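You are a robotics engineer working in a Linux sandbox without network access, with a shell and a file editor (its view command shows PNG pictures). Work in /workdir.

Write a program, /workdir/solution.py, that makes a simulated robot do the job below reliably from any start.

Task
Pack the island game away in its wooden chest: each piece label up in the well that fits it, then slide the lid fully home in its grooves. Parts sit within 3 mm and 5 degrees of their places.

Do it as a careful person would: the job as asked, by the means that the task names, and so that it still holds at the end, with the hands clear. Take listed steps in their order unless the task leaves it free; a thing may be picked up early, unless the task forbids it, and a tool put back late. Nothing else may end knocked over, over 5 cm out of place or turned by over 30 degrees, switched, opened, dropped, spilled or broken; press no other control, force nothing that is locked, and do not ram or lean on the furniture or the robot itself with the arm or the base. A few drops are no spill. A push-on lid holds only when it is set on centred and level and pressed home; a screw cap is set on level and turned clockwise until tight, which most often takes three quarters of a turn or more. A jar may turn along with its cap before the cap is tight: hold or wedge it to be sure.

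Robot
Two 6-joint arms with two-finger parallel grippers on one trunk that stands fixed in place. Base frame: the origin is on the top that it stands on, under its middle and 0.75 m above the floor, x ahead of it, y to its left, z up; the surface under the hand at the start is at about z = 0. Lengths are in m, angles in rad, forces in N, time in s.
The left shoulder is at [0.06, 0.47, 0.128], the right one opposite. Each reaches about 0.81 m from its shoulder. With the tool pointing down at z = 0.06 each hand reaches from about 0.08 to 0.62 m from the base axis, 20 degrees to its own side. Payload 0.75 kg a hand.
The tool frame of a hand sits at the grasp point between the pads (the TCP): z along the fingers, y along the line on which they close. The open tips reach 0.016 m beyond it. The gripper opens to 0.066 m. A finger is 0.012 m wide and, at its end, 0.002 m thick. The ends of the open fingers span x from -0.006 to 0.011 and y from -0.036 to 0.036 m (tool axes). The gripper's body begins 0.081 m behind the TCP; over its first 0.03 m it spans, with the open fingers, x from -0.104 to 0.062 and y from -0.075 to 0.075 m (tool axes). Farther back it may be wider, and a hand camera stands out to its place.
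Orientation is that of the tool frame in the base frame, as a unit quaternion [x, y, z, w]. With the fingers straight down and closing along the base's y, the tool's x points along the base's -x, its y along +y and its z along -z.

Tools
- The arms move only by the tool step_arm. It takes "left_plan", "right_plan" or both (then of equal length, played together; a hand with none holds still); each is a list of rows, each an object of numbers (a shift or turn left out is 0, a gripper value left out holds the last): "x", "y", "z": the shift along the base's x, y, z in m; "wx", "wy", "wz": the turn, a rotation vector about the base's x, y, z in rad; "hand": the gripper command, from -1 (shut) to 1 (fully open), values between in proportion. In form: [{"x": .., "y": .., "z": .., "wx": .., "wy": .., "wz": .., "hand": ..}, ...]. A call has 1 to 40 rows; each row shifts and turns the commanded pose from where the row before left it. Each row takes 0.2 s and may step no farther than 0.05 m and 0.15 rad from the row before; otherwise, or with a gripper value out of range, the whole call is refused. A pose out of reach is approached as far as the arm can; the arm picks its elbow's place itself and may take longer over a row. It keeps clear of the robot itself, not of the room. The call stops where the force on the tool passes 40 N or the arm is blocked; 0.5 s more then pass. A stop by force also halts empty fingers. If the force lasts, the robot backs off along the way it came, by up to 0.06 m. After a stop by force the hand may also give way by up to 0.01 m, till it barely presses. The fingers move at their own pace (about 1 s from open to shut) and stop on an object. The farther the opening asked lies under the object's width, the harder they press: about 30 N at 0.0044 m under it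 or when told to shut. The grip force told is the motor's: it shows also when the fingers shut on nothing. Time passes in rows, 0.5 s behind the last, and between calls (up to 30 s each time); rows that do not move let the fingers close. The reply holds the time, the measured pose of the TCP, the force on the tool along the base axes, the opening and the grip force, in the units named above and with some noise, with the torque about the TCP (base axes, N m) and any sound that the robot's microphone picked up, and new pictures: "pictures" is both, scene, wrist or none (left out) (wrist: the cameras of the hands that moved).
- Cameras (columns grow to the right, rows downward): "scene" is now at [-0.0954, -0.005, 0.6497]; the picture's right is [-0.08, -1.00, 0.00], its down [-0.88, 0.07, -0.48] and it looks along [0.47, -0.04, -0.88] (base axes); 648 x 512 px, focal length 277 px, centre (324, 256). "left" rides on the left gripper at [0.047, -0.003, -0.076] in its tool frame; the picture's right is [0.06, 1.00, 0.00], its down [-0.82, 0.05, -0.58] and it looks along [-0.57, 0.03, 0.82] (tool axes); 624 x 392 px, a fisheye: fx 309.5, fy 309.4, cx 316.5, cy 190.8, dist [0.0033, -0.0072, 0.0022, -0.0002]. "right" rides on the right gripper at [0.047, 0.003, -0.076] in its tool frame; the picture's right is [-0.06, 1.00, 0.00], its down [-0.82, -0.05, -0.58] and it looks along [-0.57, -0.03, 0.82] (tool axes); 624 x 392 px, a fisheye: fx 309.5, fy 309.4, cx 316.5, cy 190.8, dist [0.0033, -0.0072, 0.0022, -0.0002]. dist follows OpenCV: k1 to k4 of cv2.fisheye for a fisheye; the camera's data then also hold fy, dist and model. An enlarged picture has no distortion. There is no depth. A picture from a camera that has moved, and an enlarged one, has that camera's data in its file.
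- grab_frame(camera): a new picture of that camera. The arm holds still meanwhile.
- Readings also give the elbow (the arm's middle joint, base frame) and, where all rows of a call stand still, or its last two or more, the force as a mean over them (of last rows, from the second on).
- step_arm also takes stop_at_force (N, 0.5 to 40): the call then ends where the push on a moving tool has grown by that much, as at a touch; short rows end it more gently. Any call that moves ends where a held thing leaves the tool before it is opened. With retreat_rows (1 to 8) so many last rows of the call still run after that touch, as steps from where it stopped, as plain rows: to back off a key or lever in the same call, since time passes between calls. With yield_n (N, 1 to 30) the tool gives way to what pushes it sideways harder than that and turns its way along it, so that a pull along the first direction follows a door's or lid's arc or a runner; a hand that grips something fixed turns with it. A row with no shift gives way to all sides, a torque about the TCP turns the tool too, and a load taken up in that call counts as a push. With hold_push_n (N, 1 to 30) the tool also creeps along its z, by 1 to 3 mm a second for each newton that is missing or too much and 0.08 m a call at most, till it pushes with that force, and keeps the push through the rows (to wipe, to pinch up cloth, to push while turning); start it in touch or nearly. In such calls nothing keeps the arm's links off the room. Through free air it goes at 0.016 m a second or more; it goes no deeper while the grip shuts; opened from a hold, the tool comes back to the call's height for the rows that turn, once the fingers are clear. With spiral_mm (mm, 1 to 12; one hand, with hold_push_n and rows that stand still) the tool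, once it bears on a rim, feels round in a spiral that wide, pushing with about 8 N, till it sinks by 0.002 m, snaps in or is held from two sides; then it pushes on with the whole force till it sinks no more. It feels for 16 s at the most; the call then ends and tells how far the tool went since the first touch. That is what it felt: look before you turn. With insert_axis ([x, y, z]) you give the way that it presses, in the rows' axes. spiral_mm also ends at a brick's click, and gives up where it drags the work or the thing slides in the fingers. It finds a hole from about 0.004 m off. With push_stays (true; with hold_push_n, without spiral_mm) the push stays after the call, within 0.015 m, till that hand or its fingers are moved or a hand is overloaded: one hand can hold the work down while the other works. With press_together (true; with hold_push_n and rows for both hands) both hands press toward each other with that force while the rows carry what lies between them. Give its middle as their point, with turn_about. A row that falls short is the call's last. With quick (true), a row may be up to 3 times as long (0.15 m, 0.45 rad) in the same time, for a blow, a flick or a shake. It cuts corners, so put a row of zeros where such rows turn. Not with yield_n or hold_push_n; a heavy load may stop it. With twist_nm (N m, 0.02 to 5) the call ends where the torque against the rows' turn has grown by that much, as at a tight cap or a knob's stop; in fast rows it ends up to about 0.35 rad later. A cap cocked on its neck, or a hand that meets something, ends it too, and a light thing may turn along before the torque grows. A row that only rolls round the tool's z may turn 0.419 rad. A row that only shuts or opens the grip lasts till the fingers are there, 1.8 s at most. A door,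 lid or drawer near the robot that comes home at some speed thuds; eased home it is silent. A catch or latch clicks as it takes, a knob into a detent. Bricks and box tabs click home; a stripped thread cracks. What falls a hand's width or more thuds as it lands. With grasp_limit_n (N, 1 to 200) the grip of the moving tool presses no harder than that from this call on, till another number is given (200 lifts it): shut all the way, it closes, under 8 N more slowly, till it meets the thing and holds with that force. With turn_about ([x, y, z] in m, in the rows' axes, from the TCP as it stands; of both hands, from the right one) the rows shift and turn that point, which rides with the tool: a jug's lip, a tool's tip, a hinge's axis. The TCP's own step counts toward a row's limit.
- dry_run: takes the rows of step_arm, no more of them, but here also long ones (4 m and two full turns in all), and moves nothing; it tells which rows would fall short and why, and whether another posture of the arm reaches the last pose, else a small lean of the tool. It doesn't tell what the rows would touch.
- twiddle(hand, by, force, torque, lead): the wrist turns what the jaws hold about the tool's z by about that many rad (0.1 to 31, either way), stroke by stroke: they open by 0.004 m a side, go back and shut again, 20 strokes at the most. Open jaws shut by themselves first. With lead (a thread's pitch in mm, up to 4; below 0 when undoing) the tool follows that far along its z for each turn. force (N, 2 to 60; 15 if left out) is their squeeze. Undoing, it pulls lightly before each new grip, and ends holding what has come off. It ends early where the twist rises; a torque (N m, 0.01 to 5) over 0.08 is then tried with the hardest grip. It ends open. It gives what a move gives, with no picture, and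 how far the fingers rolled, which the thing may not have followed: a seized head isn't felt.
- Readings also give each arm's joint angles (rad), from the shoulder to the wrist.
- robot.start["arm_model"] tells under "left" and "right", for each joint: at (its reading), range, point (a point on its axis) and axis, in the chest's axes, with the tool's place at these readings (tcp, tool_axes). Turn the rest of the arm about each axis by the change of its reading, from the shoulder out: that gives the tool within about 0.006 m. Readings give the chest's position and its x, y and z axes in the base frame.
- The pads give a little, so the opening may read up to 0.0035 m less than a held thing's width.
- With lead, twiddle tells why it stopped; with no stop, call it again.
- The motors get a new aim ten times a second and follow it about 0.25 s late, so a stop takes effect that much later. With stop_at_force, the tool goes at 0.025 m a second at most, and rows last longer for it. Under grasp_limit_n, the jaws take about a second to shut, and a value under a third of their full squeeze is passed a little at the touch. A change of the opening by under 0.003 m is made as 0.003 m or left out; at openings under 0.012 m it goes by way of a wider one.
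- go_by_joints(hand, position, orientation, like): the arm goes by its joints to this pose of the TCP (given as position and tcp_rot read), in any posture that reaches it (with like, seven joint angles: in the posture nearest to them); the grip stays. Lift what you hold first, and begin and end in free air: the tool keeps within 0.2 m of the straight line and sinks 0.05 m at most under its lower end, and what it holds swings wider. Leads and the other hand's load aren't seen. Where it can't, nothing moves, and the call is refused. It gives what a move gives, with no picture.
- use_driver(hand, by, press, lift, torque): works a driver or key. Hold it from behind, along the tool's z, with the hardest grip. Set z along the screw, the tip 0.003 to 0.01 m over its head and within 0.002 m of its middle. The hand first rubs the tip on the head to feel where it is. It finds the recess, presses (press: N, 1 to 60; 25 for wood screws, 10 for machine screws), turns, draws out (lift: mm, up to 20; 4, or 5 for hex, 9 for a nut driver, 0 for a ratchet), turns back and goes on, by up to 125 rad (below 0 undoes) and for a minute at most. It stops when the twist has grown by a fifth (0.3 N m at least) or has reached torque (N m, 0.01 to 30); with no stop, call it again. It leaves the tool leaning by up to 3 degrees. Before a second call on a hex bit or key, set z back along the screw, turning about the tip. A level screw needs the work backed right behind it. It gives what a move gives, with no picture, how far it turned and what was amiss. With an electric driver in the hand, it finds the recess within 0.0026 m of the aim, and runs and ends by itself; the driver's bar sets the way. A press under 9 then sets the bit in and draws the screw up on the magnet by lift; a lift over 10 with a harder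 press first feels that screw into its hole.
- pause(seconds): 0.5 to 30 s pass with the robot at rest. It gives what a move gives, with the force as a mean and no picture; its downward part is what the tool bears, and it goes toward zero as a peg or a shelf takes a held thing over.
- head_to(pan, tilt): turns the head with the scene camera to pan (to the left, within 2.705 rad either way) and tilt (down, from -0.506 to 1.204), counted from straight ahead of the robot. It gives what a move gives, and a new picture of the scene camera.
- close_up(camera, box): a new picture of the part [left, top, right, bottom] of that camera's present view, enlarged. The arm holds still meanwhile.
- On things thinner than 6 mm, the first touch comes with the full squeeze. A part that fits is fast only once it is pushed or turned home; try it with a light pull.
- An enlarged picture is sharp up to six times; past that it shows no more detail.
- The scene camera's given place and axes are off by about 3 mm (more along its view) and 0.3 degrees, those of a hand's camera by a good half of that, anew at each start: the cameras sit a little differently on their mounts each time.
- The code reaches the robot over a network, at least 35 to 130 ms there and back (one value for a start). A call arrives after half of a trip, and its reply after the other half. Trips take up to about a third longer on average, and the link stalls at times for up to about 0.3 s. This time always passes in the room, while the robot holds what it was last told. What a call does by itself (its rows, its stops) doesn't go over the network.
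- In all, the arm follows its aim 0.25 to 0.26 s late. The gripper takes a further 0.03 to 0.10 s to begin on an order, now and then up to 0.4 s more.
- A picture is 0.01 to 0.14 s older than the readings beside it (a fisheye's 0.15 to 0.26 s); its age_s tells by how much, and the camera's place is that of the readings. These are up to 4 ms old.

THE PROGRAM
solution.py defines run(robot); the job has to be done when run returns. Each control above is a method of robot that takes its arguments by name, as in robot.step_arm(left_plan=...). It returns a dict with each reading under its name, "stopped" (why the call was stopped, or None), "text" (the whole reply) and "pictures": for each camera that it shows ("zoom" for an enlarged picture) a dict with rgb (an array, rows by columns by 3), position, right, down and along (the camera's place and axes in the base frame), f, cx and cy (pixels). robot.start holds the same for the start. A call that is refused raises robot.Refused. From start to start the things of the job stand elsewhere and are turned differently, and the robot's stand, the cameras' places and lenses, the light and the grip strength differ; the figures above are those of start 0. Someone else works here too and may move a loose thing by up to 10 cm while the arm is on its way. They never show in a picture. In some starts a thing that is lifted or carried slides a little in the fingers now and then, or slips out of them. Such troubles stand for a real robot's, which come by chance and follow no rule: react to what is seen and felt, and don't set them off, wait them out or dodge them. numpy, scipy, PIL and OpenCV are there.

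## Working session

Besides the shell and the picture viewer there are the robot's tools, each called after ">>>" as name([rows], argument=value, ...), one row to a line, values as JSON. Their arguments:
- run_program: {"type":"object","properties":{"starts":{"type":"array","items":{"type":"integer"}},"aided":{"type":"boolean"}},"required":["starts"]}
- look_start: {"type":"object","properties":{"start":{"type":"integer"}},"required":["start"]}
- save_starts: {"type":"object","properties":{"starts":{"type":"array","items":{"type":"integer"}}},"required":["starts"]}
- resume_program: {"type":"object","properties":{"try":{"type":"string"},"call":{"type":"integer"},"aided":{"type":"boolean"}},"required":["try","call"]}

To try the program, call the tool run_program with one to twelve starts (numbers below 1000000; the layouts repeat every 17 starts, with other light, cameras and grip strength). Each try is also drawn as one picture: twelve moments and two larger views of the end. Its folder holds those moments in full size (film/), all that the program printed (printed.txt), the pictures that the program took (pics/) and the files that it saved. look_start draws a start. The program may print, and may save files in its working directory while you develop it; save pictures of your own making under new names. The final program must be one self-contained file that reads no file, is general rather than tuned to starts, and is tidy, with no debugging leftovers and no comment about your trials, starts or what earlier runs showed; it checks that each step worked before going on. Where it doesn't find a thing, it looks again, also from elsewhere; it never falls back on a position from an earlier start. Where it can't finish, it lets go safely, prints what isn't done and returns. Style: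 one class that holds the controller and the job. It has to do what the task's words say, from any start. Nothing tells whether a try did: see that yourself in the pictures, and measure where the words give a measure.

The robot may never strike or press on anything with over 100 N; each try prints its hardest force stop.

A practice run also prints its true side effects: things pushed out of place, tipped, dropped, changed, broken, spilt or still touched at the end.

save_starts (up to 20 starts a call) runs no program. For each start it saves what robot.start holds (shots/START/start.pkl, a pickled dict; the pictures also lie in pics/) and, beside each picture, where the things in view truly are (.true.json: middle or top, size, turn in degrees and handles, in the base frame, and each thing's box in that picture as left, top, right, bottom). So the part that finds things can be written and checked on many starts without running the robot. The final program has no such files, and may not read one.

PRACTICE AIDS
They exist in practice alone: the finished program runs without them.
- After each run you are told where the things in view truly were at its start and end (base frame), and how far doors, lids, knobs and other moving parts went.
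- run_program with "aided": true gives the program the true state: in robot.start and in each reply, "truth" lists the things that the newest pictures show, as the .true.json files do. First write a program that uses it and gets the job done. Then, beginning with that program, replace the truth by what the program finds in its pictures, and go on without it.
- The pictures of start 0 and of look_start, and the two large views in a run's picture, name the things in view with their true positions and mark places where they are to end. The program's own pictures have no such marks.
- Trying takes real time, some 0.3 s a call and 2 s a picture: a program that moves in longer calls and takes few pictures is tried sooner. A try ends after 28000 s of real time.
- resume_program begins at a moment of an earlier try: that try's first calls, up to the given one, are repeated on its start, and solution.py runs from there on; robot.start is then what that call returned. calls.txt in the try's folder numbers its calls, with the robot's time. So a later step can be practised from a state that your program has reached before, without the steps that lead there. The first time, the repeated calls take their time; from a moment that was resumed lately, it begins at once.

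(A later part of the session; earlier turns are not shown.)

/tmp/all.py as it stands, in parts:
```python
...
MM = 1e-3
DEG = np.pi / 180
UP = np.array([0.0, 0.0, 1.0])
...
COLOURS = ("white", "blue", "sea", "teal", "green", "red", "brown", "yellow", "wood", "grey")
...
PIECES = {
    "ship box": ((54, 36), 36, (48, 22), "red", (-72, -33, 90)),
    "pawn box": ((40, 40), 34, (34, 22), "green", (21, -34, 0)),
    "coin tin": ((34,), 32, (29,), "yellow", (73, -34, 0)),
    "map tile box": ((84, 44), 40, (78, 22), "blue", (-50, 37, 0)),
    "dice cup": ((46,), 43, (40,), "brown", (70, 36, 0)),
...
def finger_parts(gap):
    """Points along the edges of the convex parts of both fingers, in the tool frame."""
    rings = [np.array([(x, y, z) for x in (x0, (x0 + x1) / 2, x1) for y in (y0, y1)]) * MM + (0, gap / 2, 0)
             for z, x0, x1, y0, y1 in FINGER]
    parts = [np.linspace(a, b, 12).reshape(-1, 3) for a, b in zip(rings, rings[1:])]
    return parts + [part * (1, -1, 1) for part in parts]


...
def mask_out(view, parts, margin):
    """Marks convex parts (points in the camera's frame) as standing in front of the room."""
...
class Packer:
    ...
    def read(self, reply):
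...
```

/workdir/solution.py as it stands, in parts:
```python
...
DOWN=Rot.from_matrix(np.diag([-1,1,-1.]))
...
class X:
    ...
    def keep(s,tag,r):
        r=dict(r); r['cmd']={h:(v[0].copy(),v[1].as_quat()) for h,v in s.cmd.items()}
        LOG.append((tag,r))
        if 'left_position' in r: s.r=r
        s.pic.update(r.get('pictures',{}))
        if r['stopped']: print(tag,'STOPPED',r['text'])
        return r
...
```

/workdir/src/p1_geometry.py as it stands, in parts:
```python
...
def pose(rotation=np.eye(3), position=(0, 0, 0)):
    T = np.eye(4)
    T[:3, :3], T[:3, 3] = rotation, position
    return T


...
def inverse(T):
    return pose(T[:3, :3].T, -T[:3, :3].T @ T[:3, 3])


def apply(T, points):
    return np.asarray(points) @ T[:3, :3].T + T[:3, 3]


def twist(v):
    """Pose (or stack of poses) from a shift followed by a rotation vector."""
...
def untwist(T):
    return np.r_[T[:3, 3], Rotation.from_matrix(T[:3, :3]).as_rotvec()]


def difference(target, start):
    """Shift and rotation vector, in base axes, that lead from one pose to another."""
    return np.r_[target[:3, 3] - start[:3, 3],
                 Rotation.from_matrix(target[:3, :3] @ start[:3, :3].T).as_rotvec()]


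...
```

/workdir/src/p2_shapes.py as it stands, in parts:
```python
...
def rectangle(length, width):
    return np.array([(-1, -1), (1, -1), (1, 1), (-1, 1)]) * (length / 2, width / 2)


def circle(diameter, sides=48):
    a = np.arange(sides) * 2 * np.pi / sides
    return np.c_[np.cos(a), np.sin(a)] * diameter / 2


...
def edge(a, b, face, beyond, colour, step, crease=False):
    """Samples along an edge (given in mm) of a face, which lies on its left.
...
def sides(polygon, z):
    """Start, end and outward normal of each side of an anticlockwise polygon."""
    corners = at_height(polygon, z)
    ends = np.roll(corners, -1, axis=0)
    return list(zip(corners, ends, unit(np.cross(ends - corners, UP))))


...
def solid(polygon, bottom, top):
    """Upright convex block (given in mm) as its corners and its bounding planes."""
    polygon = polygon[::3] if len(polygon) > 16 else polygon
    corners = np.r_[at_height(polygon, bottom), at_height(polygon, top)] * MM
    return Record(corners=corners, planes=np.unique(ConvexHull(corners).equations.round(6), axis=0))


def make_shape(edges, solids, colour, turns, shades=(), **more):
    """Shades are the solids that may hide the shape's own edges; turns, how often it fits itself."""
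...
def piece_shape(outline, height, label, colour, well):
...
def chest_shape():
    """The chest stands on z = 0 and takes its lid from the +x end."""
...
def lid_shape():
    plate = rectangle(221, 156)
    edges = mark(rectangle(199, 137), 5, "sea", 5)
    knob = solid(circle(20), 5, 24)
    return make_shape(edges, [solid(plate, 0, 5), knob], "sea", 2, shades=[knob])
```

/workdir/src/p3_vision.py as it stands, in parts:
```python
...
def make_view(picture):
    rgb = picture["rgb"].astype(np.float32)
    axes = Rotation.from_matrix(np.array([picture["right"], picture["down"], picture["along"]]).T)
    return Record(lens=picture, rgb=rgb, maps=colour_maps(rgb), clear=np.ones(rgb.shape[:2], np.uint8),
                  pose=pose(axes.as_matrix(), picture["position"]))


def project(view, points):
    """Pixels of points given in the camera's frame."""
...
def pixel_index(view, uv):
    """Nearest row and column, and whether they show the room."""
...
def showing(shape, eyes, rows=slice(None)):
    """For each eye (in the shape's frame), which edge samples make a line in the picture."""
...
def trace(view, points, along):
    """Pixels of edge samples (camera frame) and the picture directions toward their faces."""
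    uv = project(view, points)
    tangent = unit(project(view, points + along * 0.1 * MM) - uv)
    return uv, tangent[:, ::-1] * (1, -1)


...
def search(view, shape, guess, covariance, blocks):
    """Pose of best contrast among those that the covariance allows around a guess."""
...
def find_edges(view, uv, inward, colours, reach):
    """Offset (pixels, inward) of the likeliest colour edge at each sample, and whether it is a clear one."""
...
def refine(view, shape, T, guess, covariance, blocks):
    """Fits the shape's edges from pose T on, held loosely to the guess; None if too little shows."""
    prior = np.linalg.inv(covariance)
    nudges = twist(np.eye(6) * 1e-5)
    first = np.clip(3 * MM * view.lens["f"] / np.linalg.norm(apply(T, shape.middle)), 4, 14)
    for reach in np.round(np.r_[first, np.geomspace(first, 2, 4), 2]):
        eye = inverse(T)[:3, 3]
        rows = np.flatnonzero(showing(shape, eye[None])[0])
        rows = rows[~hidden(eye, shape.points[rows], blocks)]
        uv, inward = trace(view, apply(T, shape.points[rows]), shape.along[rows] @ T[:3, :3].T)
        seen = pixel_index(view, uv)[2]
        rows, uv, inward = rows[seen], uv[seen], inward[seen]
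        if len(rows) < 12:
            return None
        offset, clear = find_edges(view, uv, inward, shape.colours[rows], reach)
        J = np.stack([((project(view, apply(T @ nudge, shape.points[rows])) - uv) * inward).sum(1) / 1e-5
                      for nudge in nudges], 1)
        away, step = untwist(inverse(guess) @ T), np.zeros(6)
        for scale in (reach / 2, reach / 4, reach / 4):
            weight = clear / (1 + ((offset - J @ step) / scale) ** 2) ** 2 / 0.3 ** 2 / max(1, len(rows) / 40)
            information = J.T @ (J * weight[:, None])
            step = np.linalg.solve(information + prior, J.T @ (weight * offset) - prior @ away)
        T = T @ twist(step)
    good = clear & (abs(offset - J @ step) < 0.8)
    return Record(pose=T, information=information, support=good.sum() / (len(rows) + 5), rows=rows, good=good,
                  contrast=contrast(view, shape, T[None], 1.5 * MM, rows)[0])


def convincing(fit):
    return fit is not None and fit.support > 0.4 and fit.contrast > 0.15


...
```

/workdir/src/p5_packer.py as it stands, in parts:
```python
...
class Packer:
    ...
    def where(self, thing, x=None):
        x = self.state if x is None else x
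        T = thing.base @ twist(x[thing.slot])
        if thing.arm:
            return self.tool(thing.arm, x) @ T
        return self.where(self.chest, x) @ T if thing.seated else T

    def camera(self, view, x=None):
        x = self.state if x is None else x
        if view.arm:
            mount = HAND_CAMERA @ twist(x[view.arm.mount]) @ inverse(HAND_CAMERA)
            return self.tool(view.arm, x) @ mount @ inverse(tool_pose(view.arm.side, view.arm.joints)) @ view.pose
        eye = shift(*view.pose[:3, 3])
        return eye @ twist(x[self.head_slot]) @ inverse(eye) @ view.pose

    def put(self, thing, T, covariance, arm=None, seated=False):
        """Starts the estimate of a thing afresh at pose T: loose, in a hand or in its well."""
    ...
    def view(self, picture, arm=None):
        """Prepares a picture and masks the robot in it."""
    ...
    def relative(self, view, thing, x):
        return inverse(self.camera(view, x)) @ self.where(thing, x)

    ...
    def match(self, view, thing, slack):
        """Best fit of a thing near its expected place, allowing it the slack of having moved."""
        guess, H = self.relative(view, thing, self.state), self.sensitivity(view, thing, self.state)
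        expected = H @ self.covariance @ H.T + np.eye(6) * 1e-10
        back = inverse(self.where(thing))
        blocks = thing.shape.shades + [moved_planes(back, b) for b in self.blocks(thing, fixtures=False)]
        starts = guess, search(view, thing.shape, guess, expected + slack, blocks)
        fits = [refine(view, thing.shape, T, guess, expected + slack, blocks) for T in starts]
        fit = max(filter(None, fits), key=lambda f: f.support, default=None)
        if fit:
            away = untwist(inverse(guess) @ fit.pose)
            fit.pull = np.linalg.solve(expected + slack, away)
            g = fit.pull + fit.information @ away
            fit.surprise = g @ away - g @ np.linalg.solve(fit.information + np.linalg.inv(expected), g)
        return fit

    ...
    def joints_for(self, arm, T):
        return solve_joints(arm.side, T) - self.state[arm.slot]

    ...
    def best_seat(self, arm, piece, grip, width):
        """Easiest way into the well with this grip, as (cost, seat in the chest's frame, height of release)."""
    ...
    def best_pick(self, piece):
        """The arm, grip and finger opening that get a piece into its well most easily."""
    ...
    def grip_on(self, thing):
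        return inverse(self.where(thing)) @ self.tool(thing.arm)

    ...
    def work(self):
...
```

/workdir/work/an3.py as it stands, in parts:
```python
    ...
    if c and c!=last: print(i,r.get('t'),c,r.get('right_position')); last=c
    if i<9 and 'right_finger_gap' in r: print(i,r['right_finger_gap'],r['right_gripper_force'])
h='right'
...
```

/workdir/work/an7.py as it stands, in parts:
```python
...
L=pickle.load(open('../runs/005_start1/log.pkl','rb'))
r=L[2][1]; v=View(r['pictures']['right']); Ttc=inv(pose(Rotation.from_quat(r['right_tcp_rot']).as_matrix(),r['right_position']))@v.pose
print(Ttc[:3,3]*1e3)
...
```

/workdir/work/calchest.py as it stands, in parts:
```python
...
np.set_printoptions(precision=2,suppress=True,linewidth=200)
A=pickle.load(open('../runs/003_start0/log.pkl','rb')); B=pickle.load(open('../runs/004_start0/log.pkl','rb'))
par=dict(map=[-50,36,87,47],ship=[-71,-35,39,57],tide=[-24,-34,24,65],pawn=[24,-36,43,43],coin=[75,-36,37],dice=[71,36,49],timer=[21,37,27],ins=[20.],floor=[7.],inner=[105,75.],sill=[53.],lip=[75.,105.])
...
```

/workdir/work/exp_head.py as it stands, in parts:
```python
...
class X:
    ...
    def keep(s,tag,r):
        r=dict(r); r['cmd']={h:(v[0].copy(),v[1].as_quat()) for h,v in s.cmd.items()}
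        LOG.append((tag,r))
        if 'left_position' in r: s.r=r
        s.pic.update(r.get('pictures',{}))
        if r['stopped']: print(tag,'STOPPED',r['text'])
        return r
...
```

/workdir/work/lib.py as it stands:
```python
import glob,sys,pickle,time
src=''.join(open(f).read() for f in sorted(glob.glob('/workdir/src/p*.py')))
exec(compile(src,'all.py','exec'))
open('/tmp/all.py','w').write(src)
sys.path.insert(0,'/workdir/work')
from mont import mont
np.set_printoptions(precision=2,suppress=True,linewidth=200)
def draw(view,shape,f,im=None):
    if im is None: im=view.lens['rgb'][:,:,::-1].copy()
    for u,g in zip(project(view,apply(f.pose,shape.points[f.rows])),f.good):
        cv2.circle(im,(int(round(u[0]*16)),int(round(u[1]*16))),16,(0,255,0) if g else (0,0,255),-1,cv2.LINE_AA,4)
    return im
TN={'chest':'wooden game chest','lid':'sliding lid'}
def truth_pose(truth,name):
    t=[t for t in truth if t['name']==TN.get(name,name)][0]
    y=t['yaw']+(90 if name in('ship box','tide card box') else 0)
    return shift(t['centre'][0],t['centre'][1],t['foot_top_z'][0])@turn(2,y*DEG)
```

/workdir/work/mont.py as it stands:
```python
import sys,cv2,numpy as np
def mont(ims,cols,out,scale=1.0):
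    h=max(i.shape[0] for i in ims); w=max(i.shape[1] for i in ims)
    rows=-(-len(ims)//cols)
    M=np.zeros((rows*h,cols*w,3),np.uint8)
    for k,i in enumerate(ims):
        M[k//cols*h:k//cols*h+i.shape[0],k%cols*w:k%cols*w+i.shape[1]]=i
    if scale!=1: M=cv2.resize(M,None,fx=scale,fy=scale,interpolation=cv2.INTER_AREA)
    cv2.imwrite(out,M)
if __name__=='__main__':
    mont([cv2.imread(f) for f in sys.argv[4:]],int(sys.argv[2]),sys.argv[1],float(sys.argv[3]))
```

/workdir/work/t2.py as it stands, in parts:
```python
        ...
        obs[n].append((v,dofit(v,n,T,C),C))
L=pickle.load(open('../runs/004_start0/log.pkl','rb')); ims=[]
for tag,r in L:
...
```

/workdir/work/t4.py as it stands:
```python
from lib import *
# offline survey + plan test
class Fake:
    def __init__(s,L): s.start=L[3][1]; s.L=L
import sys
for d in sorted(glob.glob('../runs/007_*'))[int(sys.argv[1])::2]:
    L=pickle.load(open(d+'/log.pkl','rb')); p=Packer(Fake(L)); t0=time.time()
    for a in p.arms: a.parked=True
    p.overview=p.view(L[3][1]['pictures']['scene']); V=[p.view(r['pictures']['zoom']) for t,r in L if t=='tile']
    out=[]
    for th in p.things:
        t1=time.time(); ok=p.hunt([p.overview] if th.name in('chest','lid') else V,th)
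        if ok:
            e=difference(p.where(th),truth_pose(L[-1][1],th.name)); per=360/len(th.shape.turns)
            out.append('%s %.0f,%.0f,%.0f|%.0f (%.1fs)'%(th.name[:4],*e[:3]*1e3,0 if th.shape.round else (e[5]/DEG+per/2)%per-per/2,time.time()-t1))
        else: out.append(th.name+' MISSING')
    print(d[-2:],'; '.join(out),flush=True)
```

```bash
cd /workdir && python3 - <<'E'
s=open('src/p3_vision.py').read()
a=s.index("        J = np.stack([((project"); b=s.index("    good = clear &")
s=s[:a]+'''        slopes = [((project(view, apply(T @ nudge, shape.points[rows])) - uv) * inward).sum(1) / 1e-5
                  for nudge in nudges]
        J = np.c_[np.transpose(slopes), np.eye(len(COLOURS))[shape.colours[rows]]]
        step = np.zeros(J.shape[1])
        away = np.r_[untwist(inverse(guess) @ T), step[6:]]
        for scale in (reach / 2, reach / 4, reach / 4):
            weight = clear / (1 + ((offset - J @ step) / scale) ** 2) ** 2 / 0.3 ** 2 / max(1, len(rows) / 40)
            normal = J.T @ (J * weight[:, None]) + prior
            step = np.linalg.solve(normal, J.T @ (weight * offset) - prior @ away)
        T = T @ twist(step[:6])
    information = normal[:6, :6] - prior[:6, :6] - normal[:6, 6:] @ np.linalg.solve(normal[6:, 6:], normal[6:, :6])
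'''+s[b:]
s=s.replace('''    """Fits the shape's edges from pose T on, held loosely to the guess; None if too little shows."""
    prior = np.linalg.inv(covariance)
''','''    """Fits the shape's edges from pose T on, held loosely to the guess; None if too little shows.

    Light bleeds over edges, so all edges of one colour may lie a fraction of a pixel in or out.
    """
    prior = block_diag(np.linalg.inv(covariance), np.eye(len(COLOURS)) / 0.4 ** 2)
''')
open('src/p3_vision.py','w').write(s)
s=open('work/t4.py').read()
s=s.replace("print(d[-2:],","print(d[-2:],p.state[p.head_slot]*1e3,").replace(" (%.1fs)","").replace(",time.time()-t1","")
open('work/t4.py','w').write(s)
E
cd work; (OMP_NUM_THREADS=1 python3 t4.py 0 > /tmp/o0 2>&1 &  OMP_NUM_THREADS=1 python3 t4.py 1 > /tmp/o1 2>&1; wait); cat /tmp/o0 /tmp/o1
cat > t5.py <<'E'
from lib import *
S={n:piece_shape(*v) for n,v in PIECES.items()}; S['chest']=chest_shape(); S['lid']=lid_shape()
pts={'lid':[(-80,-50,5),(80,-50,5),(0,66,5)],'map tile box':[(0,17,40),(0,-17,40)],'ship box':[(0,14.5,36),(0,-14.5,36)],'pawn box':[(18.5,18,20),(-18.5,-18,34)],'chest':[(0,79,64),(-109,0,64),(0,-83,10),(0,0,20),(-50,37,6)]}
for d in sorted(glob.glob('../runs/007_*')):
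    L=pickle.load(open(d+'/log.pkl','rb')); v=make_view(L[3][1]['pictures']['scene']); o=[]
    for n,P in (('lid',[(-80,-45,5),(80,-45,5)]),('chest',[(0,0,20),(0,-150,0)])):
        T=inverse(v.pose)@truth_pose(L[-1][1],n); r,c,_=pixel_index(v,project(v,apply(T,np.array(P)*MM)))
        for rgb in v.rgb[r,c]:
            s=rgb+8; u,w=np.log(s[0]/s[1]),np.log(s[1]/s[2]); o.append('%s h%.0f d%.2f'%(rgb.astype(int),np.arctan2(w,u)/DEG,np.hypot(u,w)))
    print(d[-2:],' | '.join(o))
E
python3 t5.py
```

```text
17 [ 2.18 -2.27  3.22 -5.65  6.42 -1.44] ches -3,-1,0|0; lid 4,-13,-4|1; ship -5,-8,-5|1; pawn -5,-8,-3|1; coin 0,-14,-3|0; map  1,-8,-3|0; dice -4,-8,1|0; tide -7,-10,1|0; sand -4,-9,2|0
21 [ 0.41 -1.19  4.07 -9.87 11.36  2.51] ches -1,-1,0|-0; lid -0,-14,-6|-0; ship -3,-5,-4|-0; pawn -3,-7,-3|-0; coin -2,-20,-6|0; map  -10,-8,4|-0; dice -8,-8,1|0; tide -7,-7,1|-1; sand -4,-11,-3|0
26 [ 0.91  0.4   6.53 12.99  7.68 -1.04] ches 4,2,-0|0; lid 5,14,-5|-0; ship 2,7,-3|1; pawn 2,7,-3|-0; coin 7,14,-4|0; map  1,8,1|0; dice 0,8,2|0; tide 2,6,-2|1; sand 0,7,2|0
28 [ 2.37  1.51  8.73 -4.57  5.96  3.38] ches 4,-4,-0|0; lid 7,-14,-6|0; ship 2,-9,-0|-1; pawn 5,-8,-3|-1; coin 2,-9,2|0; map  3,-2,-1|0; dice 2,-4,1|0; tide 2,-2,1|0; sand 4,-10,1|0
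31 [ 3.47  4.97  9.78 -3.96  7.64  3.68] ches 1,5,-0|-0; lid 4,-3,-6|1; ship -2,7,0|1; pawn -2,9,-3|0; coin 2,2,-4|0; map  5,14,-6|-0; dice 4,11,-4|0; tide -3,10,2|0; sand -1,7,2|0
43 [ 1.94  0.08 11.92 11.12  7.12 -2.28] ches 6,-3,-0|0; lid 7,7,-5|-0; ship 3,2,-3|0; pawn 3,2,-4|0; coin 8,8,-4|0; map  5,2,-1|0; dice 5,2,2|0; tide 4,2,-1|0; sand 3,2,2|0
19 [-1.96 -1.21  2.79 -5.36  5.39  2.11] ches -6,-1,0|-0; lid -3,-11,-5|0; ship -9,-5,2|0; pawn -8,-2,2|-0; coin -4,-7,-4|0; map  -4,1,-5|-1; dice -9,-3,1|0; tide -9,-2,2|-0; sand -6,-12,-4|0
24 [ 2.55 -0.06  6.88 -7.7   2.99 -4.29] ches -0,2,-0|0; lid 4,-11,-5|0; ship 1,-10,0|-1; pawn 3,-3,1|-0; coin 4,-14,-4|0; map  6,-3,-3|-1; dice 5,-2,-4|0; tide 0,-5,2|-0; sand 1,-9,-4|0
27 [ 2.18  0.34 12.13 -4.21  5.06 -0.69] ches 6,-1,-0|0; lid 10,-12,-7|1; ship 4,-4,-4|1; pawn 5,-5,-0|-0; coin 9,-10,-4|0; map  1,-6,2|-0; dice 3,-5,1|0; tide 5,-3,-1|0; sand 4,-5,1|0
29 [ 0.02 -0.69  5.76 -5.8  10.47  0.5 ] ches 4,3,0|0; lid 8,-7,-6|1; ship -2,0,-4|1; pawn -3,1,-3|0; coin 5,-7,-2|0; map  2,3,-5|1; dice -1,1,2|0; tide -3,-1,1|-0; sand 4,-5,-3|0
32 [ -1.55  -2.63  11.22 -12.59   1.76  -0.38] ches 3,0,-0|0; lid 8,-12,-5|0; ship -3,-11,2|-0; pawn -1,-10,-3|0; coin 2,-15,-4|0; map  -1,-9,-4|0; dice -4,-11,1|0; tide 1,-8,-3|0; sand -3,-9,2|0
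56 [ 1.01  1.31  5.27 -3.16 10.57 -0.21] ches 0,-1,0|0; lid 5,-12,-4|1; ship -5,-2,-0|0; pawn -4,-0,-4|0; coin 3,-11,-4|0; map  -3,-0,-3|0; dice -4,-2,2|0; tide -2,0,-4|0; sand -5,-3,2|0
17 [117 174 196] h-163 d0.39 | [116 172 197] h-161 d0.39 | [255 255 241] h90 d0.05 | [255 219 152] h67 d0.38
19 [ 87 143 161] h-166 d0.48 | [ 90 145 164] h-165 d0.46 | [241 230 188] h77 d0.20 | [211 171 108] h65 d0.48
21 [101 156 178] h-163 d0.43 | [110 162 184] h-162 d0.38 | [248 238 210] h72 d0.13 | [223 178 122] h59 d0.42
24 [ 79 125 140] h-166 d0.44 | [ 80 123 137] h-166 d0.41 | [217 199 160] h68 d0.22 | [186 144  91] h60 d0.49
26 [118 182 209] h-162 d0.43 | [103 162 186] h-163 d0.45 | [254 250 243] h61 d0.03 | [252 209 143] h64 d0.41
27 [108 156 170] h-167 d0.36 | [115 158 173] h-164 d0.31 | [255 238 199] h69 d0.19 | [223 166 103] h58 d0.53
28 [101 158 182] h-162 d0.44 | [111 165 189] h-161 d0.40 | [253 253 228] h90 d0.10 | [229 188 128] h63 d0.41
29 [110 171 202] h-159 d0.45 | [125 181 211] h-157 d0.38 | [237 242 237] h135 d0.03 | [233 201 145] h65 d0.34
31 [ 92 146 175] h-158 d0.46 | [103 152 182] h-155 d0.40 | [246 236 211] h70 d0.12 | [196 156 110] h56 d0.39
32 [ 88 139 150] h-170 d0.43 | [ 94 140 150] h-170 d0.38 | [246 229 188] h70 d0.20 | [224 178 112] h63 d0.49
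43 [ 98 154 187] h-156 d0.46 | [ 86 137 163] h-159 d0.46 | [248 242 217] h77 d0.11 | [230 180 128] h54 d0.40
56 [100 160 193] h-158 d0.48 | [103 159 192] h-156 d0.45 | [255 255 237] h90 d0.07 | [218 171 119] h56 d0.41
```

```bash
cd /workdir/work && cat > t6.py <<'E'
from lib import *
from scipy.optimize import least_squares
A=pickle.load(open('../runs/003_start0/log.pkl','rb')); B=pickle.load(open('../runs/004_start0/log.pkl','rb'))
print([(i,t,list(r.get('pictures',{}))) for i,(t,r) in enumerate(A)])
TL=truth_pose(B[0][1]['truth'],'lid')
names=['x0','x1','y0','y1','t','te','W']
par0=np.array([-99.6,99.6,-68.4,68.4,5,2.5,78])
def E(a,b,f,be,c,n): 
    a,b=np.array(a,float),np.array(b,float); return edge(a,b,np.array(f,float),np.array(be,float),c,np.linalg.norm(b-a)/(n+.5))
def shape(p):
    x0,x1,y0,y1,t,te,W=p; e=[]
    for a,b,_ in sides(np.array([(x0,y0),(x1,y0),(x1,y1),(x0,y1)]),t): e.append(E(a,b,UP,-UP,'sea',60))
    for s in (1,-1):
        e+=[E((100*s,W*s,t),(-100*s,W*s,t),UP,(0,s,0),'wood',60),E((100*s,W*s,0),(-100*s,W*s,0),(0,s,0),-UP,'wood',60)]
        e+=[E((110.5*s,-70*s,te),(110.5*s,70*s,te),UP,(s,0,0),'wood',50),E((110.5*s,-70*s,0),(110.5*s,70*s,0),(s,0,0),-UP,'wood',50)]
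    return make_shape(e,[solid(rectangle(221,156),0,5)],'sea',2)
items=[]
s=shape(par0)
def add(pic,T,C,r=None,wr=False):
    v=make_view(pic)
    if r is not None:
        Tt=pose(Rotation.from_quat(r['right_tcp_rot']).as_matrix(),r['right_position']); mask_out(v,[apply(inverse(v.pose)@Tt,p) for p in finger_parts(r['right_finger_gap'])],4)
    g=inverse(v.pose)@T; T1=search(v,s,g,C,[]); f=refine(v,s,T1,g,C,[]); items.append([v,f.pose,g,C]); return f
Cw=np.diag([12*MM,12*MM,6*MM,4*DEG,4*DEG,4*DEG])**2; Cs=np.diag([6*MM,6*MM,4*MM,.3*DEG,.3*DEG,2*DEG])**2
for Lg in (A,B):
  for i,(t,r) in enumerate(Lg):
    if 'right' in r.get('pictures',{}) and i>0 and np.linalg.norm(np.array(r['right_position'])[:2]-TL[:2,3])<0.2:
        f=add(r['pictures']['right'],TL,Cw,r); print(i,t,f and f.support)
        if f.support<0.5: items.pop(); continue
        if i+1<len(Lg) and 'zoom' in Lg[i+1][1].get('pictures',{}):
            z=Lg[i+1][1]['pictures']['zoom']; v=make_view(z); v0=items[-1][0]
            Tt=pose(Rotation.from_quat(r['right_tcp_rot']).as_matrix(),r['right_position']); mask_out(v,[apply(inverse(v.pose)@Tt,p) for p in finger_parts(r['right_finger_gap'])],8)
            g=inverse(v.pose)@v0.pose@f.pose; items.append([v,g,g,np.diag([.5*MM]*3+[.2*DEG]*3)**2])
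nw=len(items)
add(A[2][1]['pictures']['zoom'],TL,Cs)
for d in sorted(glob.glob('../runs/007_*')):
    L=pickle.load(open(d+'/log.pkl','rb')); T=truth_pose(L[-1][1],'lid'); V=[r['pictures']['zoom'] for t,r in L if t=='tile']
    add(V[5] if T[1,3]<0 else V[3],T,Cs)
def solve(items):
  par=par0.copy()
  for reach in (6,4,3,2,2):
    s=shape(par); G=[(shape(par+1e-3*e).points-s.points)/1e-3 for e in np.eye(len(par))]
    Am=np.diag([1,1,1,1,1,1,30.])*.3; b=Am@(par0-par); keep=[]
    for it in items:
        v,T,g,C=it; rows=np.flatnonzero(showing(s,inverse(T)[None,:3,3])[0]); uv,inw=trace(v,apply(T,s.points[rows]),s.along[rows]@T[:3,:3].T)
        m=pixel_index(v,uv)[2]; rows,uv,inw=rows[m],uv[m],inw[m]; P=s.points[rows]
        off,ok=find_edges(v,uv,inw,s.colours[rows],reach)
        J=np.stack([((project(v,apply(T@nd,P))-uv)*inw).sum(1)/1e-5 for nd in twist(np.eye(6)*1e-5)]+[(s.colours[rows]==c)*1. for c in (2,8)]+[((project(v,apply(T,P+q[rows]*1e-2))-uv)*inw).sum(1)/1e-2 for q in G],1)
        pr=block_diag(np.linalg.inv(C),np.eye(2)/.3**2); w=ok/(1+(off/(reach/3))**2)**2/.3**2/6
        H=J.T@(J*w[:,None]); H[:8,:8]+=pr; gr=J.T@(w*off); gr[:8]-=pr@np.r_[untwist(inverse(g)@T),0,0]
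        K=H[8:,:8]@np.linalg.inv(H[:8,:8]); Am+=H[8:,8:]-K@H[:8,8:]; b+=gr[8:]-K@gr[:8]; keep.append((H,gr,rows,ok&(abs(off)<1)))
    dp=np.linalg.solve(Am,b); par+=dp
    for it,(H,gr,rows,ok) in zip(items,keep): it[1]=it[1]@twist(np.linalg.solve(H[:8,:8],gr[:8]-H[:8,8:]@dp)[:6])
  print(dict(zip(names,par.round(2))),np.sqrt(np.diag(np.linalg.inv(Am))))
  return [draw(it[0],s,Record(pose=it[1],rows=k[2],good=k[3])) for it,k in zip(items,keep)]
ims=solve(items[:nw]); solve(items[nw:]); solve(items)
mont(ims[:12],4,'a.png',0.62)
E
python3 t6.py
```

```text
[(0, 'start', ['scene', 'right', 'left']), (1, 'zoom wooden game chest', ['zoom']), (2, 'zoom sliding lid', ['zoom']), (3, 'go', []), (4, 'go', ['right']), (5, 'z', ['zoom']), (6, 'go', ['right']), (7, 'go', ['right']), (8, 'z', ['zoom']), (9, 'go', ['right']), (10, 'z', ['zoom']), (11, 'go', []), (12, 'go', ['scene', 'right']), (13, 'go', ['right']), (14, 'z', ['zoom'])]
7 go 0.46296296296296297
9 go 0.4675324675324675
12 go 0.65748031496063
13 go 0.4031620553359684Traceback (most recent call last):
  File "/workdir/work/t6.py", line 28, in <module>
    f=add(r['pictures']['right'],TL,Cw,r); print(i,t,f and f.support)
  File "/workdir/work/t6.py", line 23, in add
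    g=inverse(v.pose)@T; T1=search(v,s,g,C,[]); f=refine(v,s,T1,g,C,[]); items.append([v,f.pose,g,C]); return f
                                                                                         ^^^^^^
AttributeError: 'NoneType' object has no attribute 'pose'
```

View /workdir/work/a.png

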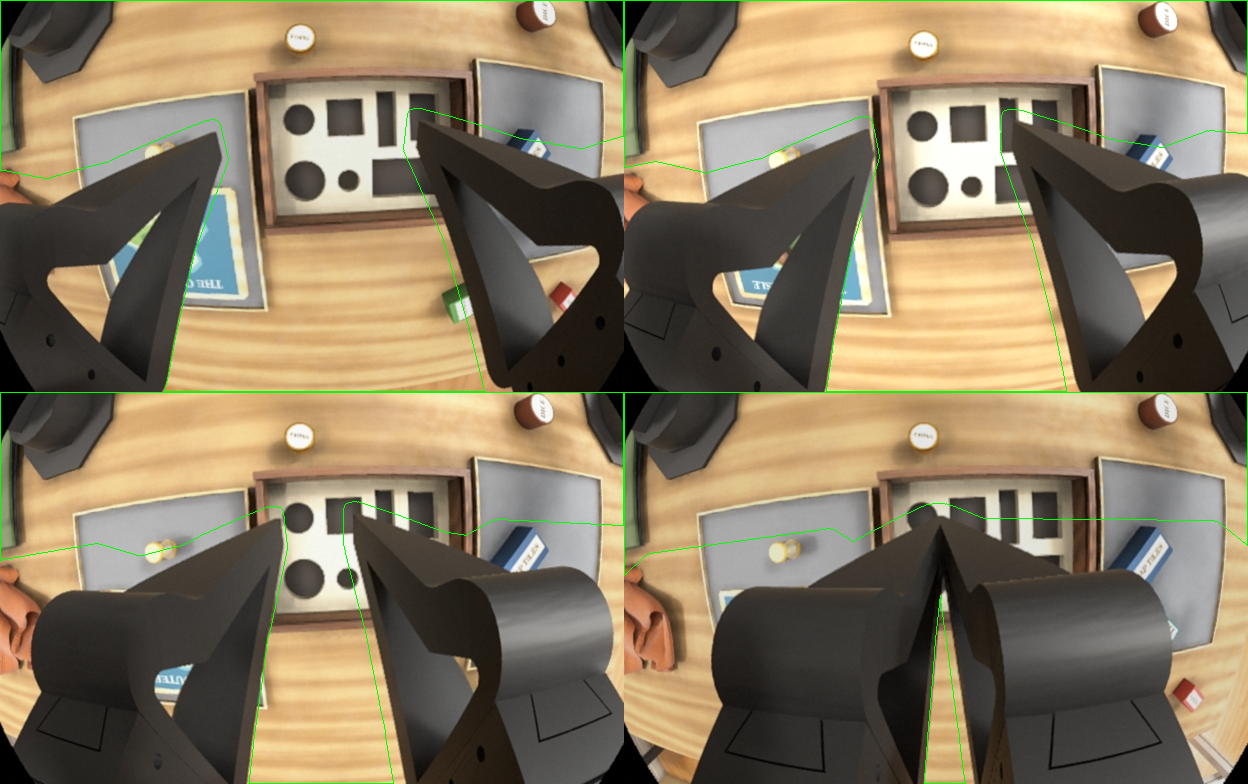

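```bash
cd /workdir/work && sed -i 's/items.append(\[v,f.pose,g,C\]); return f/items.append([v,f and f.pose,g,C]); return f/; s/if f.support<0.5:/if not f or f.support<0.4:/' t6.py && python3 t6.py | tail -12
```

```text
9 go 0.4675324675324675
12 go 0.65748031496063
13 go 0.4031620553359684
15 go None
20 go 0.5754985754985755
22 go 0.6692307692307692
25 go 0.4897260273972603
27 go 0.6292834890965732
31 hover coin tin 0.6204188481675392
{'x0': np.float64(-98.85), 'x1': np.float64(98.61), 'y0': np.float64(-68.91), 'y1': np.float64(69.4), 't': np.float64(4.98), 'te': np.float64(4.94), 'W': np.float64(77.86)} [0.12 0.13 0.15 0.14 0.12 0.34 0.12]
{'x0': np.float64(-98.42), 'x1': np.float64(97.81), 'y0': np.float64(-69.76), 'y1': np.float64(70.0), 't': np.float64(4.3), 'te': np.float64(2.33), 'W': np.float64(78.47)} [0.12 0.2  0.13 0.14 0.18 0.32 0.12]
{'x0': np.float64(-98.47), 'x1': np.float64(98.25), 'y0': np.float64(-69.98), 'y1': np.float64(70.03), 't': np.float64(4.66), 'te': np.float64(3.29), 'W': np.float64(78.5)} [0.07 0.1  0.09 0.08 0.1  0.17 0.07]
```

View /workdir/work/a.png

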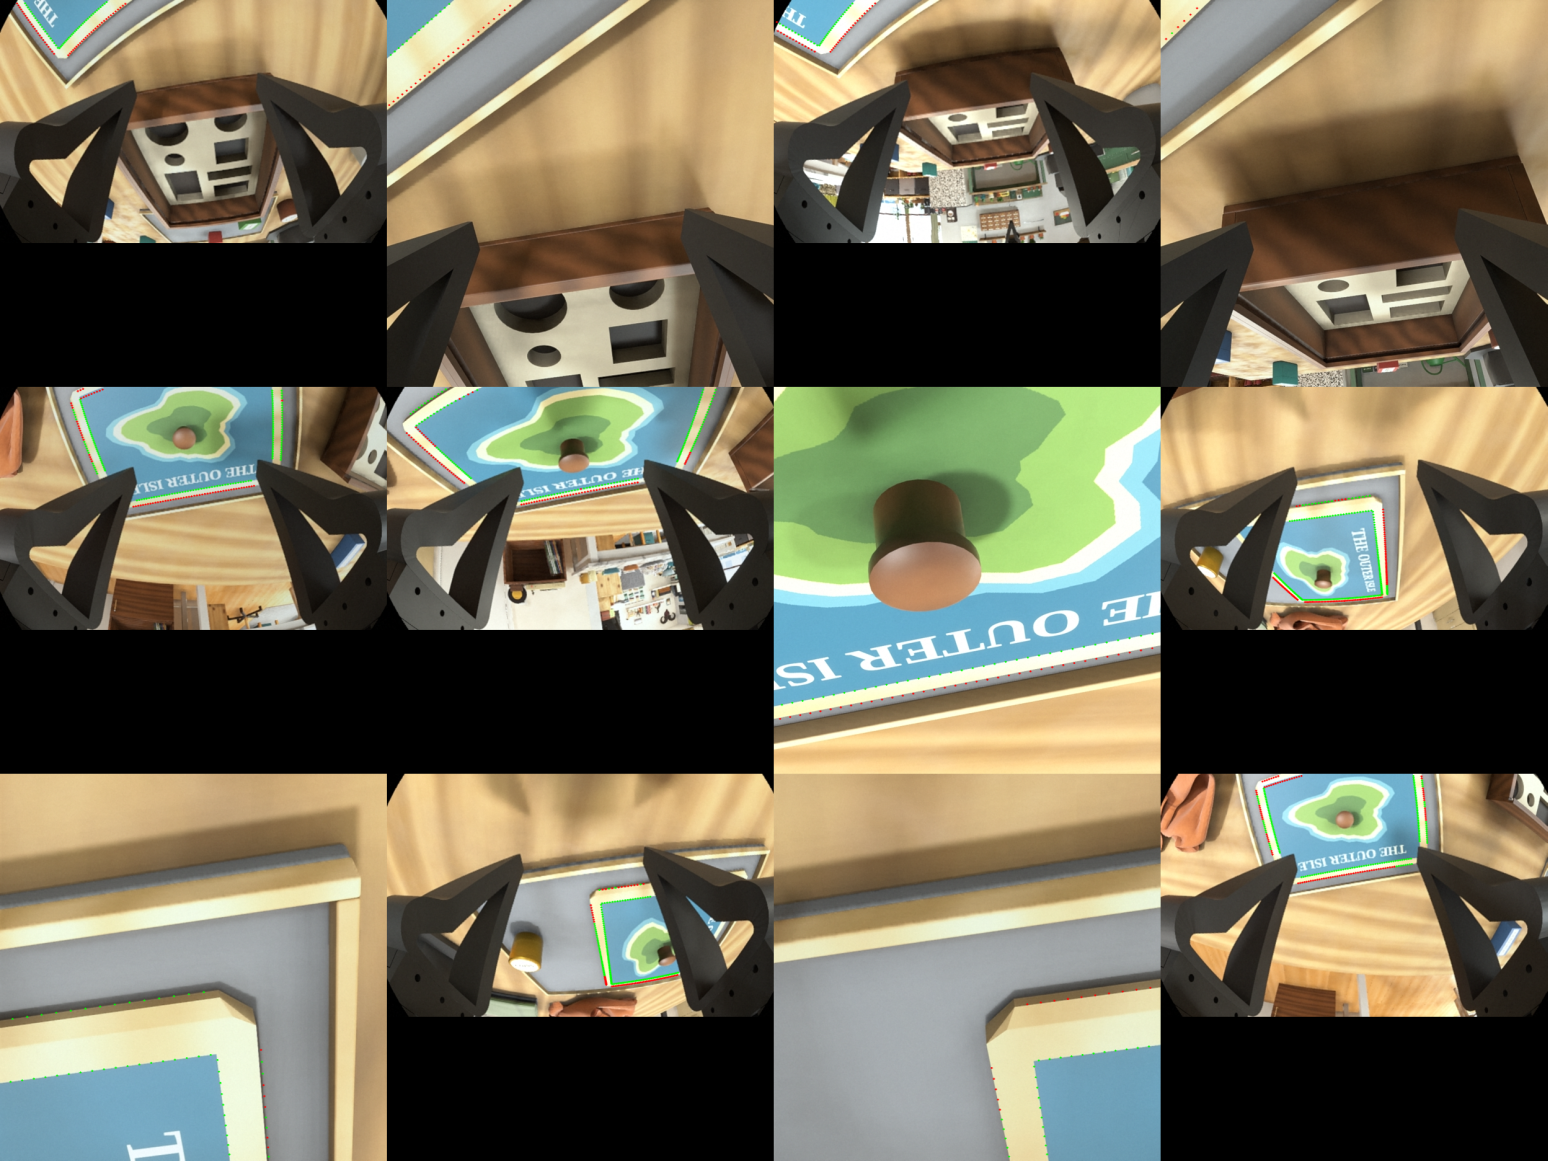

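```bash
cd /workdir && df -h . | tail -1 && python3 - <<'E'
s=open('src/p2_shapes.py').read()
s=s.replace('rectangle(199, 137)','rectangle(197, 140.2)').replace('rectangle(221, 156)','rectangle(221, 156.4)')
open('src/p2_shapes.py','w').write(s)
s=open('src/p5_packer.py').read()
s=s.replace('''            fit.pull = np.linalg.solve(expected + slack, away)
''','''            trust = np.linalg.inv(np.eye(6) + fit.information @ lasting_error(fit.pose))
            fit.pull, fit.information = trust @ np.linalg.solve(expected + slack, away), trust @ fit.information
''')
s=s.replace('''            fit.surprise = g @ away - g @ np.linalg.solve(fit.information + np.linalg.inv(expected), g)
''','''            tight, loose = (g @ np.linalg.solve(fit.information + np.linalg.inv(c), g) for c in (expected, expected + slack))
            fit.surprise = loose - tight
''')
open('src/p5_packer.py','w').write(s)
s=open('src/p3_vision.py').read()
s=s.replace('''def convincing(fit):''','''def lasting_error(T):
    """Covariance of what a fit at pose T gets wrong however many edges it sees."""
    sight_line = T[:3, :3].T @ T[:3, 3]
    distance = np.linalg.norm(sight_line)
    return block_diag(np.outer(sight_line, sight_line) * 0.004 ** 2 + np.eye(3) * (0.0007 * distance) ** 2,
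                      np.eye(3) * (0.15 + 0.6 * distance) ** 2 * DEG ** 2)


def convincing(fit):''')
open('src/p3_vision.py','w').write(s)
E
cat > work/dev.py <<'E'


# ================= development wrapper =================
import pickle, time, traceback
np.set_printoptions(precision=1,suppress=True,linewidth=200)
_TN={'chest':'wooden game chest','lid':'sliding lid'}
class _Rec:
    def __init__(s,robot):
        s._r=robot; s.start=robot.start; s.Refused=robot.Refused; s.log=[]; s.n=0; s.truth={}; s.keep('start',{},robot.start)
    def keep(s,name,kw,r):
        q=dict(r); q['pictures']={k:{a:b for a,b in p.items() if a!='rgb'} for k,p in r.get('pictures',{}).items()}
        s.log.append((s.n,name,kw,q)); s.last=r
        for t in r.get('truth',None) or []: s.truth[t['name']]=t
        if 'left_position' in r: s.t=r['t']
    def __getattr__(s,name):
        f=getattr(s._r,name)
        def call(**kw):
            r=f(**kw); s.n+=1; s.keep(name,kw,r)
            if r.get('stopped'): print('#%d STOPPED'%s.n,r['stopped'])
            for k in r:
                if 'sound' in k or 'heard' in k: print('#%d'%s.n,k,r[k])
            return r
        return call
class Dev(Packer):
    quiet=False
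    def say(s,*a): print('#%d t%.0f'%(s.robot.n,s.robot.t),*a)
    def match(s,view,thing,slack):
        f=super().match(view,thing,slack); s.lastfit=f; return f
    def true_error(s,thing):
        t=s.robot.truth.get(_TN.get(thing.name,thing.name))
        if not t or thing.base is None: return ''
        T=s.where(thing); e=(apply(T,thing.shape.middle)-t['centre'])*1e3
        return 'vs truth %s tilt %s'%(e,t['tilt'])
    def sight(s,view,thing,slack=None):
        g=s.relative(view,thing,s.state); ok=super().sight(view,thing,slack); f=s.lastfit
        if f:
            d=difference(s.camera(view)@f.pose,s.camera(view)@g)
            s.say('  see',view.arm.side if view.arm else 'head',thing.name,'held' if thing.arm else '','OK' if ok else 'FAIL','sup %.2f con %.2f n%d surp %.0f'%(f.support,f.contrast,len(f.rows),f.surprise),'inn',d[:3]*1e3,d[3:]/DEG,s.true_error(thing))
            if not hasattr(view,'im'):
                view.im=view.lens['rgb'][:,:,::-1].copy(); view.no=s.robot.n
            for u,gd in zip(project(view,apply(f.pose,thing.shape.points[f.rows])),f.good):
                cv2.circle(view.im,(int(round(u[0]*16)),int(round(u[1]*16))),14,(0,255,0) if gd else (0,0,255),-1,cv2.LINE_AA,4)
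            if view.arm or not ok or thing.arm or thing.seated: cv2.imwrite('v%03d.jpg'%view.no,view.im,[cv2.IMWRITE_JPEG_QUALITY,90])
        else: s.say('  see',thing.name,'NOTHING')
        return ok
    def misfit(s,piece,seat):
        r=super().misfit(piece,seat); T=inverse(s.where(s.chest)@seat)@s.where(piece); v=untwist(T)
        s.say('  misfit off %.2f h %.1f tilt %.1f'%(r[0]*1e3,r[1]*1e3,r[2]/DEG),'xy %.2f %.2f yaw %.2f'%(v[0]*1e3,v[1]*1e3,0 if piece.shape.round else v[5]/DEG)); return r
    def pick(s,thing,plan):
        s.say('PICK',thing.name,plan.arm.side,'lean %.0f'%(np.arcsin(np.clip(-(s.where(thing)@plan.grip)[2,0],-1,1))/DEG),'w %.0f cost %.1f onward %.1f'%(plan.width*1e3,plan.cost,plan.onward),'q',s.joints_for(plan.arm,s.where(thing)@plan.grip))
        super().pick(thing,plan); g=s.grip_on(thing); s.say('  held gap %.1f force'%(plan.arm.gap*1e3),s.robot.last[plan.arm.side+'_gripper_force'],'grip err',untwist(inverse(plan.grip)@g)*np.r_[[1e3]*3,[1/DEG]*3])
    def insert(s,piece,seat,release):
        s.say('INSERT',piece.name,'release %.0f'%(release*1e3),'q',s.joints_for(piece.arm,s.where(s.chest)@seat@s.grip_on(piece))); super().insert(piece,seat,release)
        s.say('  DONE',piece.name,untwist(inverse(seat)@inverse(s.where(s.chest))@s.where(piece))*np.r_[[1e3]*3,[1/DEG]*3])
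    def put_down(s,piece,T):
        s.say('PUT DOWN',piece.name,T[:3,3]*1e3); super().put_down(piece,T)
    def survey(s,things):
        s.say('SURVEY',[t.name for t in things]); super().survey(things)
def run(robot):
    r=_Rec(robot); t0=time.time(); p=Dev(r)
    try: p.work()
    except Exception: traceback.print_exc(file=__import__('sys').stdout)
    finally:
        for a in p.arms: print(a.side,'offsets',p.state[a.slot]/DEG,'mount',p.state[a.mount]*1e3)
        print('calls',r.n,'real %.0f s'%(time.time()-t0)); pickle.dump(r.log,open('log.pkl','wb'))
E
cat > build.sh <<'E'
#!/bin/sh
# build.sh [dev] [extra file]
cd /workdir
cat src/p*.py > solution.py
if [ "$1" = dev ]; then cat work/dev.py $2 >> solution.py; fi
python3 -m py_compile solution.py && wc -l solution.py
E
chmod +x build.sh; ./build.sh dev
cd work; cat >> t4.py <<'E'
    t1=time.time(); o=[]
    for pc in p.pieces:
        try:
            pl=p.best_pick(pc); T=p.where(pc)@pl.grip; direct=p.best_seat(pl.arm,pc,pl.grip,pl.width)
            o.append('%s %s l%.0f c%.1f+%.1f %s'%(pc.name[:4],pl.arm.side[0],np.arcsin(-T[2,0])/DEG,pl.cost,pl.onward,'r%.0f'%(direct[2]*1e3) if direct[1] is not None else 'STAGE'))
        except RuntimeError as e: o.append(str(e))
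        p.put(pc,p.where(p.chest)@pc.shape.seat,0,seated=True)
    print('   ','; '.join(o),'%.1fs'%(time.time()-t1))
E
(OMP_NUM_THREADS=1 python3 t4.py 0 > /tmp/o0 2>&1 &  OMP_NUM_THREADS=1 python3 t4.py 1 > /tmp/o1 2>&1; wait); cat /tmp/o0 /tmp/o1
```

```text
/dev/vda        252G  1.8G   80G   3% /
1164 solution.py
17 [ 2.7  -2.4   1.98  0.35 -0.42  0.68] ches -2,-2,0|0; lid 2,-5,-3|1; ship 0,-1,-3|1; pawn 0,-2,-3|1; coin 3,-7,-3|0; map  9,-2,-2|0; dice 1,-2,2|0; tide 1,-2,3|-0; sand 2,-6,2|0
    ship l l-0 c0.4+1.9 r6; pawn l l20 c0.9+0.3 r0; coin r l-0 c0.3+0.0 r0; map  l l40 c2.4+2.0 STAGE; dice l l-0 c0.5+0.6 STAGE; tide l l-0 c0.3+0.2 r0; sand r l-0 c0.3+0.0 r0 1.3s
21 [-0.29 -0.09  1.78 -3.81  3.27  4.69] ches -0,-1,0|-0; lid -1,-5,-3|-0; ship 2,-1,-3|-0; pawn 4,-0,-3|0; coin 2,-13,-6|0; map  -4,-2,4|0; dice -1,-1,2|0; tide -2,-0,2|-0; sand -1,-5,-3|0
    ship l l-0 c0.4+1.9 r6; pawn l l10 c0.5+0.2 r0; coin r l-0 c0.3+0.0 r0; map  l l20 c1.1+2.0 r6; dice l l0 c0.5+0.6 STAGE; tide l l-0 c0.2+0.1 r0; sand r l-0 c0.2+0.0 r0 1.1s
26 [2.43 0.23 3.37 6.01 2.06 1.16] ches 3,1,-0|0; lid 4,3,-3|-0; ship 7,2,-3|0; pawn 7,1,-3|-0; coin 5,7,-4|0; map  7,3,-0|0; dice 5,3,2|0; tide 8,2,-2|1; sand 3,3,2|0
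    ship r l0 c0.4+2.3 r6; pawn r l0 c0.4+0.5 STAGE; coin l l0 c0.3+0.0 r0; map  r l0 c0.5+1.1 r0; dice l l0 c0.5+0.0 r0; tide r l20 c0.9+0.2 r0; sand l l0 c0.2+0.0 r0 1.1s
28 [ 2.9  -0.2   5.81  1.56 -3.97  0.23] ches 4,-4,-0|0; lid 6,-6,-3|0; ship 15,-7,-0|-1; pawn 16,-5,-3|-1; coin 8,-5,2|0; map  15,2,1|0; dice 14,-1,2|0; tide 9,-0,2|0; sand 7,-5,2|0
    ship l l20 c1.1+2.3 STAGE; pawn l l10 c0.5+1.0 r2; coin r l-0 c0.3+0.0 r0; map  l l-0 c0.5+1.3 r0; dice l l0 c0.6+0.6 STAGE; tide l l0 c0.3+0.1 r0; sand r l0 c0.2+0.0 r0 1.3s
31 [ 2.29  2.04  5.54  0.92 -0.96 -2.38] ches 1,6,-0|-0; lid 3,4,-3|1; ship 0,5,2|0; pawn 4,8,-3|-0; coin 3,2,-3|0; map  12,13,-6|-1; dice 10,9,-3|0; tide 5,8,2|0; sand 2,6,2|0
    ship l l20 c1.0+2.4 STAGE; pawn l l10 c0.5+0.1 r0; coin r l0 c0.3+0.0 r0; map  l l0 c0.5+1.1 r0; dice l l20 c0.9+0.2 r0; tide l l-0 c0.3+0.1 r0; sand r l0 c0.2+0.0 r0 1.1s
43 [ 3.52 -1.95  7.88  3.28 -0.01 -0.68] ches 4,-4,-0|0; lid 6,-4,-3|-0; ship 7,-4,-3|1; pawn 7,-5,-3|-0; coin 7,-1,-4|0; map  9,-3,-1|0; dice 8,-4,2|0; tide 11,-5,-3|1; sand 6,-4,2|0
    ship r l0 c0.4+2.2 r6; pawn r l0 c0.4+0.5 STAGE; coin l l0 c0.3+0.0 r0; map  r l0 c0.5+1.1 r0; dice l l0 c0.5+0.0 r0; tide r l20 c0.9+0.2 r0; sand l l0 c0.2+0.0 r0 1.2s
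19 [-0.43 -0.69  1.24  0.28  1.89 -0.95] ches -6,-1,0|-0; lid -5,-3,-2|-0; ship -5,-1,2|0; pawn -4,2,2|-0; coin -3,-3,-4|0; map  -0,4,-3|-1; dice -3,-0,1|0; tide -3,3,2|-0; sand -5,-7,-3|0
    ship l l40 c2.3+2.4 STAGE; pawn l l10 c0.5+0.2 r0; coin r l-0 c0.3+0.0 r0; map  l l0 c0.5+1.2 r0; dice l l0 c0.5+0.6 STAGE; tide l l0 c0.2+0.1 r0; sand r l0 c0.2+0.0 r0 1.3s
24 [ 0.78 -1.34  4.47 -1.4  -1.39 -4.78] ches -1,3,-0|0; lid MISSING; ship 4,-3,1|-1; pawn 4,0,2|-0; coin 2,-7,-4|0; map  9,2,-3|-1; dice 6,1,-3|0; tide 1,-3,3|-1; sand 0,-5,-3|0
    ship l l20 c0.8+2.3 STAGE; pawn l l10 c0.5+0.3 r0; coin r l0 c0.3+0.0 r0; map  l l0 c0.5+1.4 r0; dice l l0 c0.5+0.5 STAGE; tide l l10 c0.7+0.1 r0; sand r l-0 c0.2+0.0 r0 1.2s
27 [ 1.64  1.85  6.    4.88 -4.5  -1.45] ches 4,-1,-0|0; lid MISSING; ship 9,5,-4|1; pawn 5,3,2|-0; coin 9,2,-3|0; map  11,2,1|-0; dice 9,2,1|0; tide 11,3,-2|0; sand 8,3,2|0
    ship l l-0 c0.4+1.9 r6; pawn l l30 c1.5+0.5 STAGE; coin r l0 c0.3+0.0 r0; map  l l10 c0.6+1.4 r2; dice l l50 c3.3+0.6 STAGE; tide l l-0 c0.2+0.1 r0; sand r l0 c0.3+0.0 r0 1.1s
29 [ 0.01 -0.88  1.05 -0.82  1.67 -0.69] ches 6,3,0|0; lid 11,-0,-3|1; ship 6,4,-3|1; pawn 8,5,-3|-0; coin 8,-1,-2|0; map  8,5,-3|1; dice 4,3,2|0; tide 2,2,2|-0; sand 7,-1,-3|0
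    ship l l-0 c0.4+1.9 r6; pawn l l10 c0.5+0.3 r0; coin r l-0 c0.3+0.0 r0; map  l l-0 c0.5+1.2 r0; dice r l20 c0.9+0.0 r0; tide l l10 c0.7+0.1 r0; sand r l0 c0.2+0.0 r0 0.8s
32 [ 0.51  4.62  8.83  5.09 -3.05  1.34] ches 1,1,-0|0; lid MISSING; ship 6,6,1|-1; pawn 7,7,-3|0; coin 5,4,-4|0; map  10,13,-3|0; dice 5,9,1|0; tide 8,11,-3|0; sand 0,10,3|0
    ship l l-0 c0.4+1.9 r6; pawn l l10 c0.6+0.1 r0; coin r l0 c0.3+0.0 r0; map  l l-0 c0.5+1.1 r0; dice l l40 c2.2+0.6 STAGE; tide l l0 c0.3+0.1 r0; sand r l-0 c0.2+0.0 r0 1.0s
56 [1.32 1.95 3.63 3.25 2.93 0.78] ches 1,-1,0|0; lid 7,-5,-3|1; ship 1,5,0|0; pawn 4,8,-3|0; coin 7,-4,-3|0; map  5,6,-2|0; dice 3,3,2|0; tide 7,7,-4|0; sand -0,2,2|0
    ship l l-0 c0.4+1.9 r6; pawn l l0 c0.4+0.2 r0; coin r l0 c0.3+0.0 r0; map  l l0 c0.9+1.1 r0; dice r l30 c1.5+0.6 STAGE; tide l l0 c0.3+0.1 r0; sand r l0 c0.2+0.0 r0 1.2s
```

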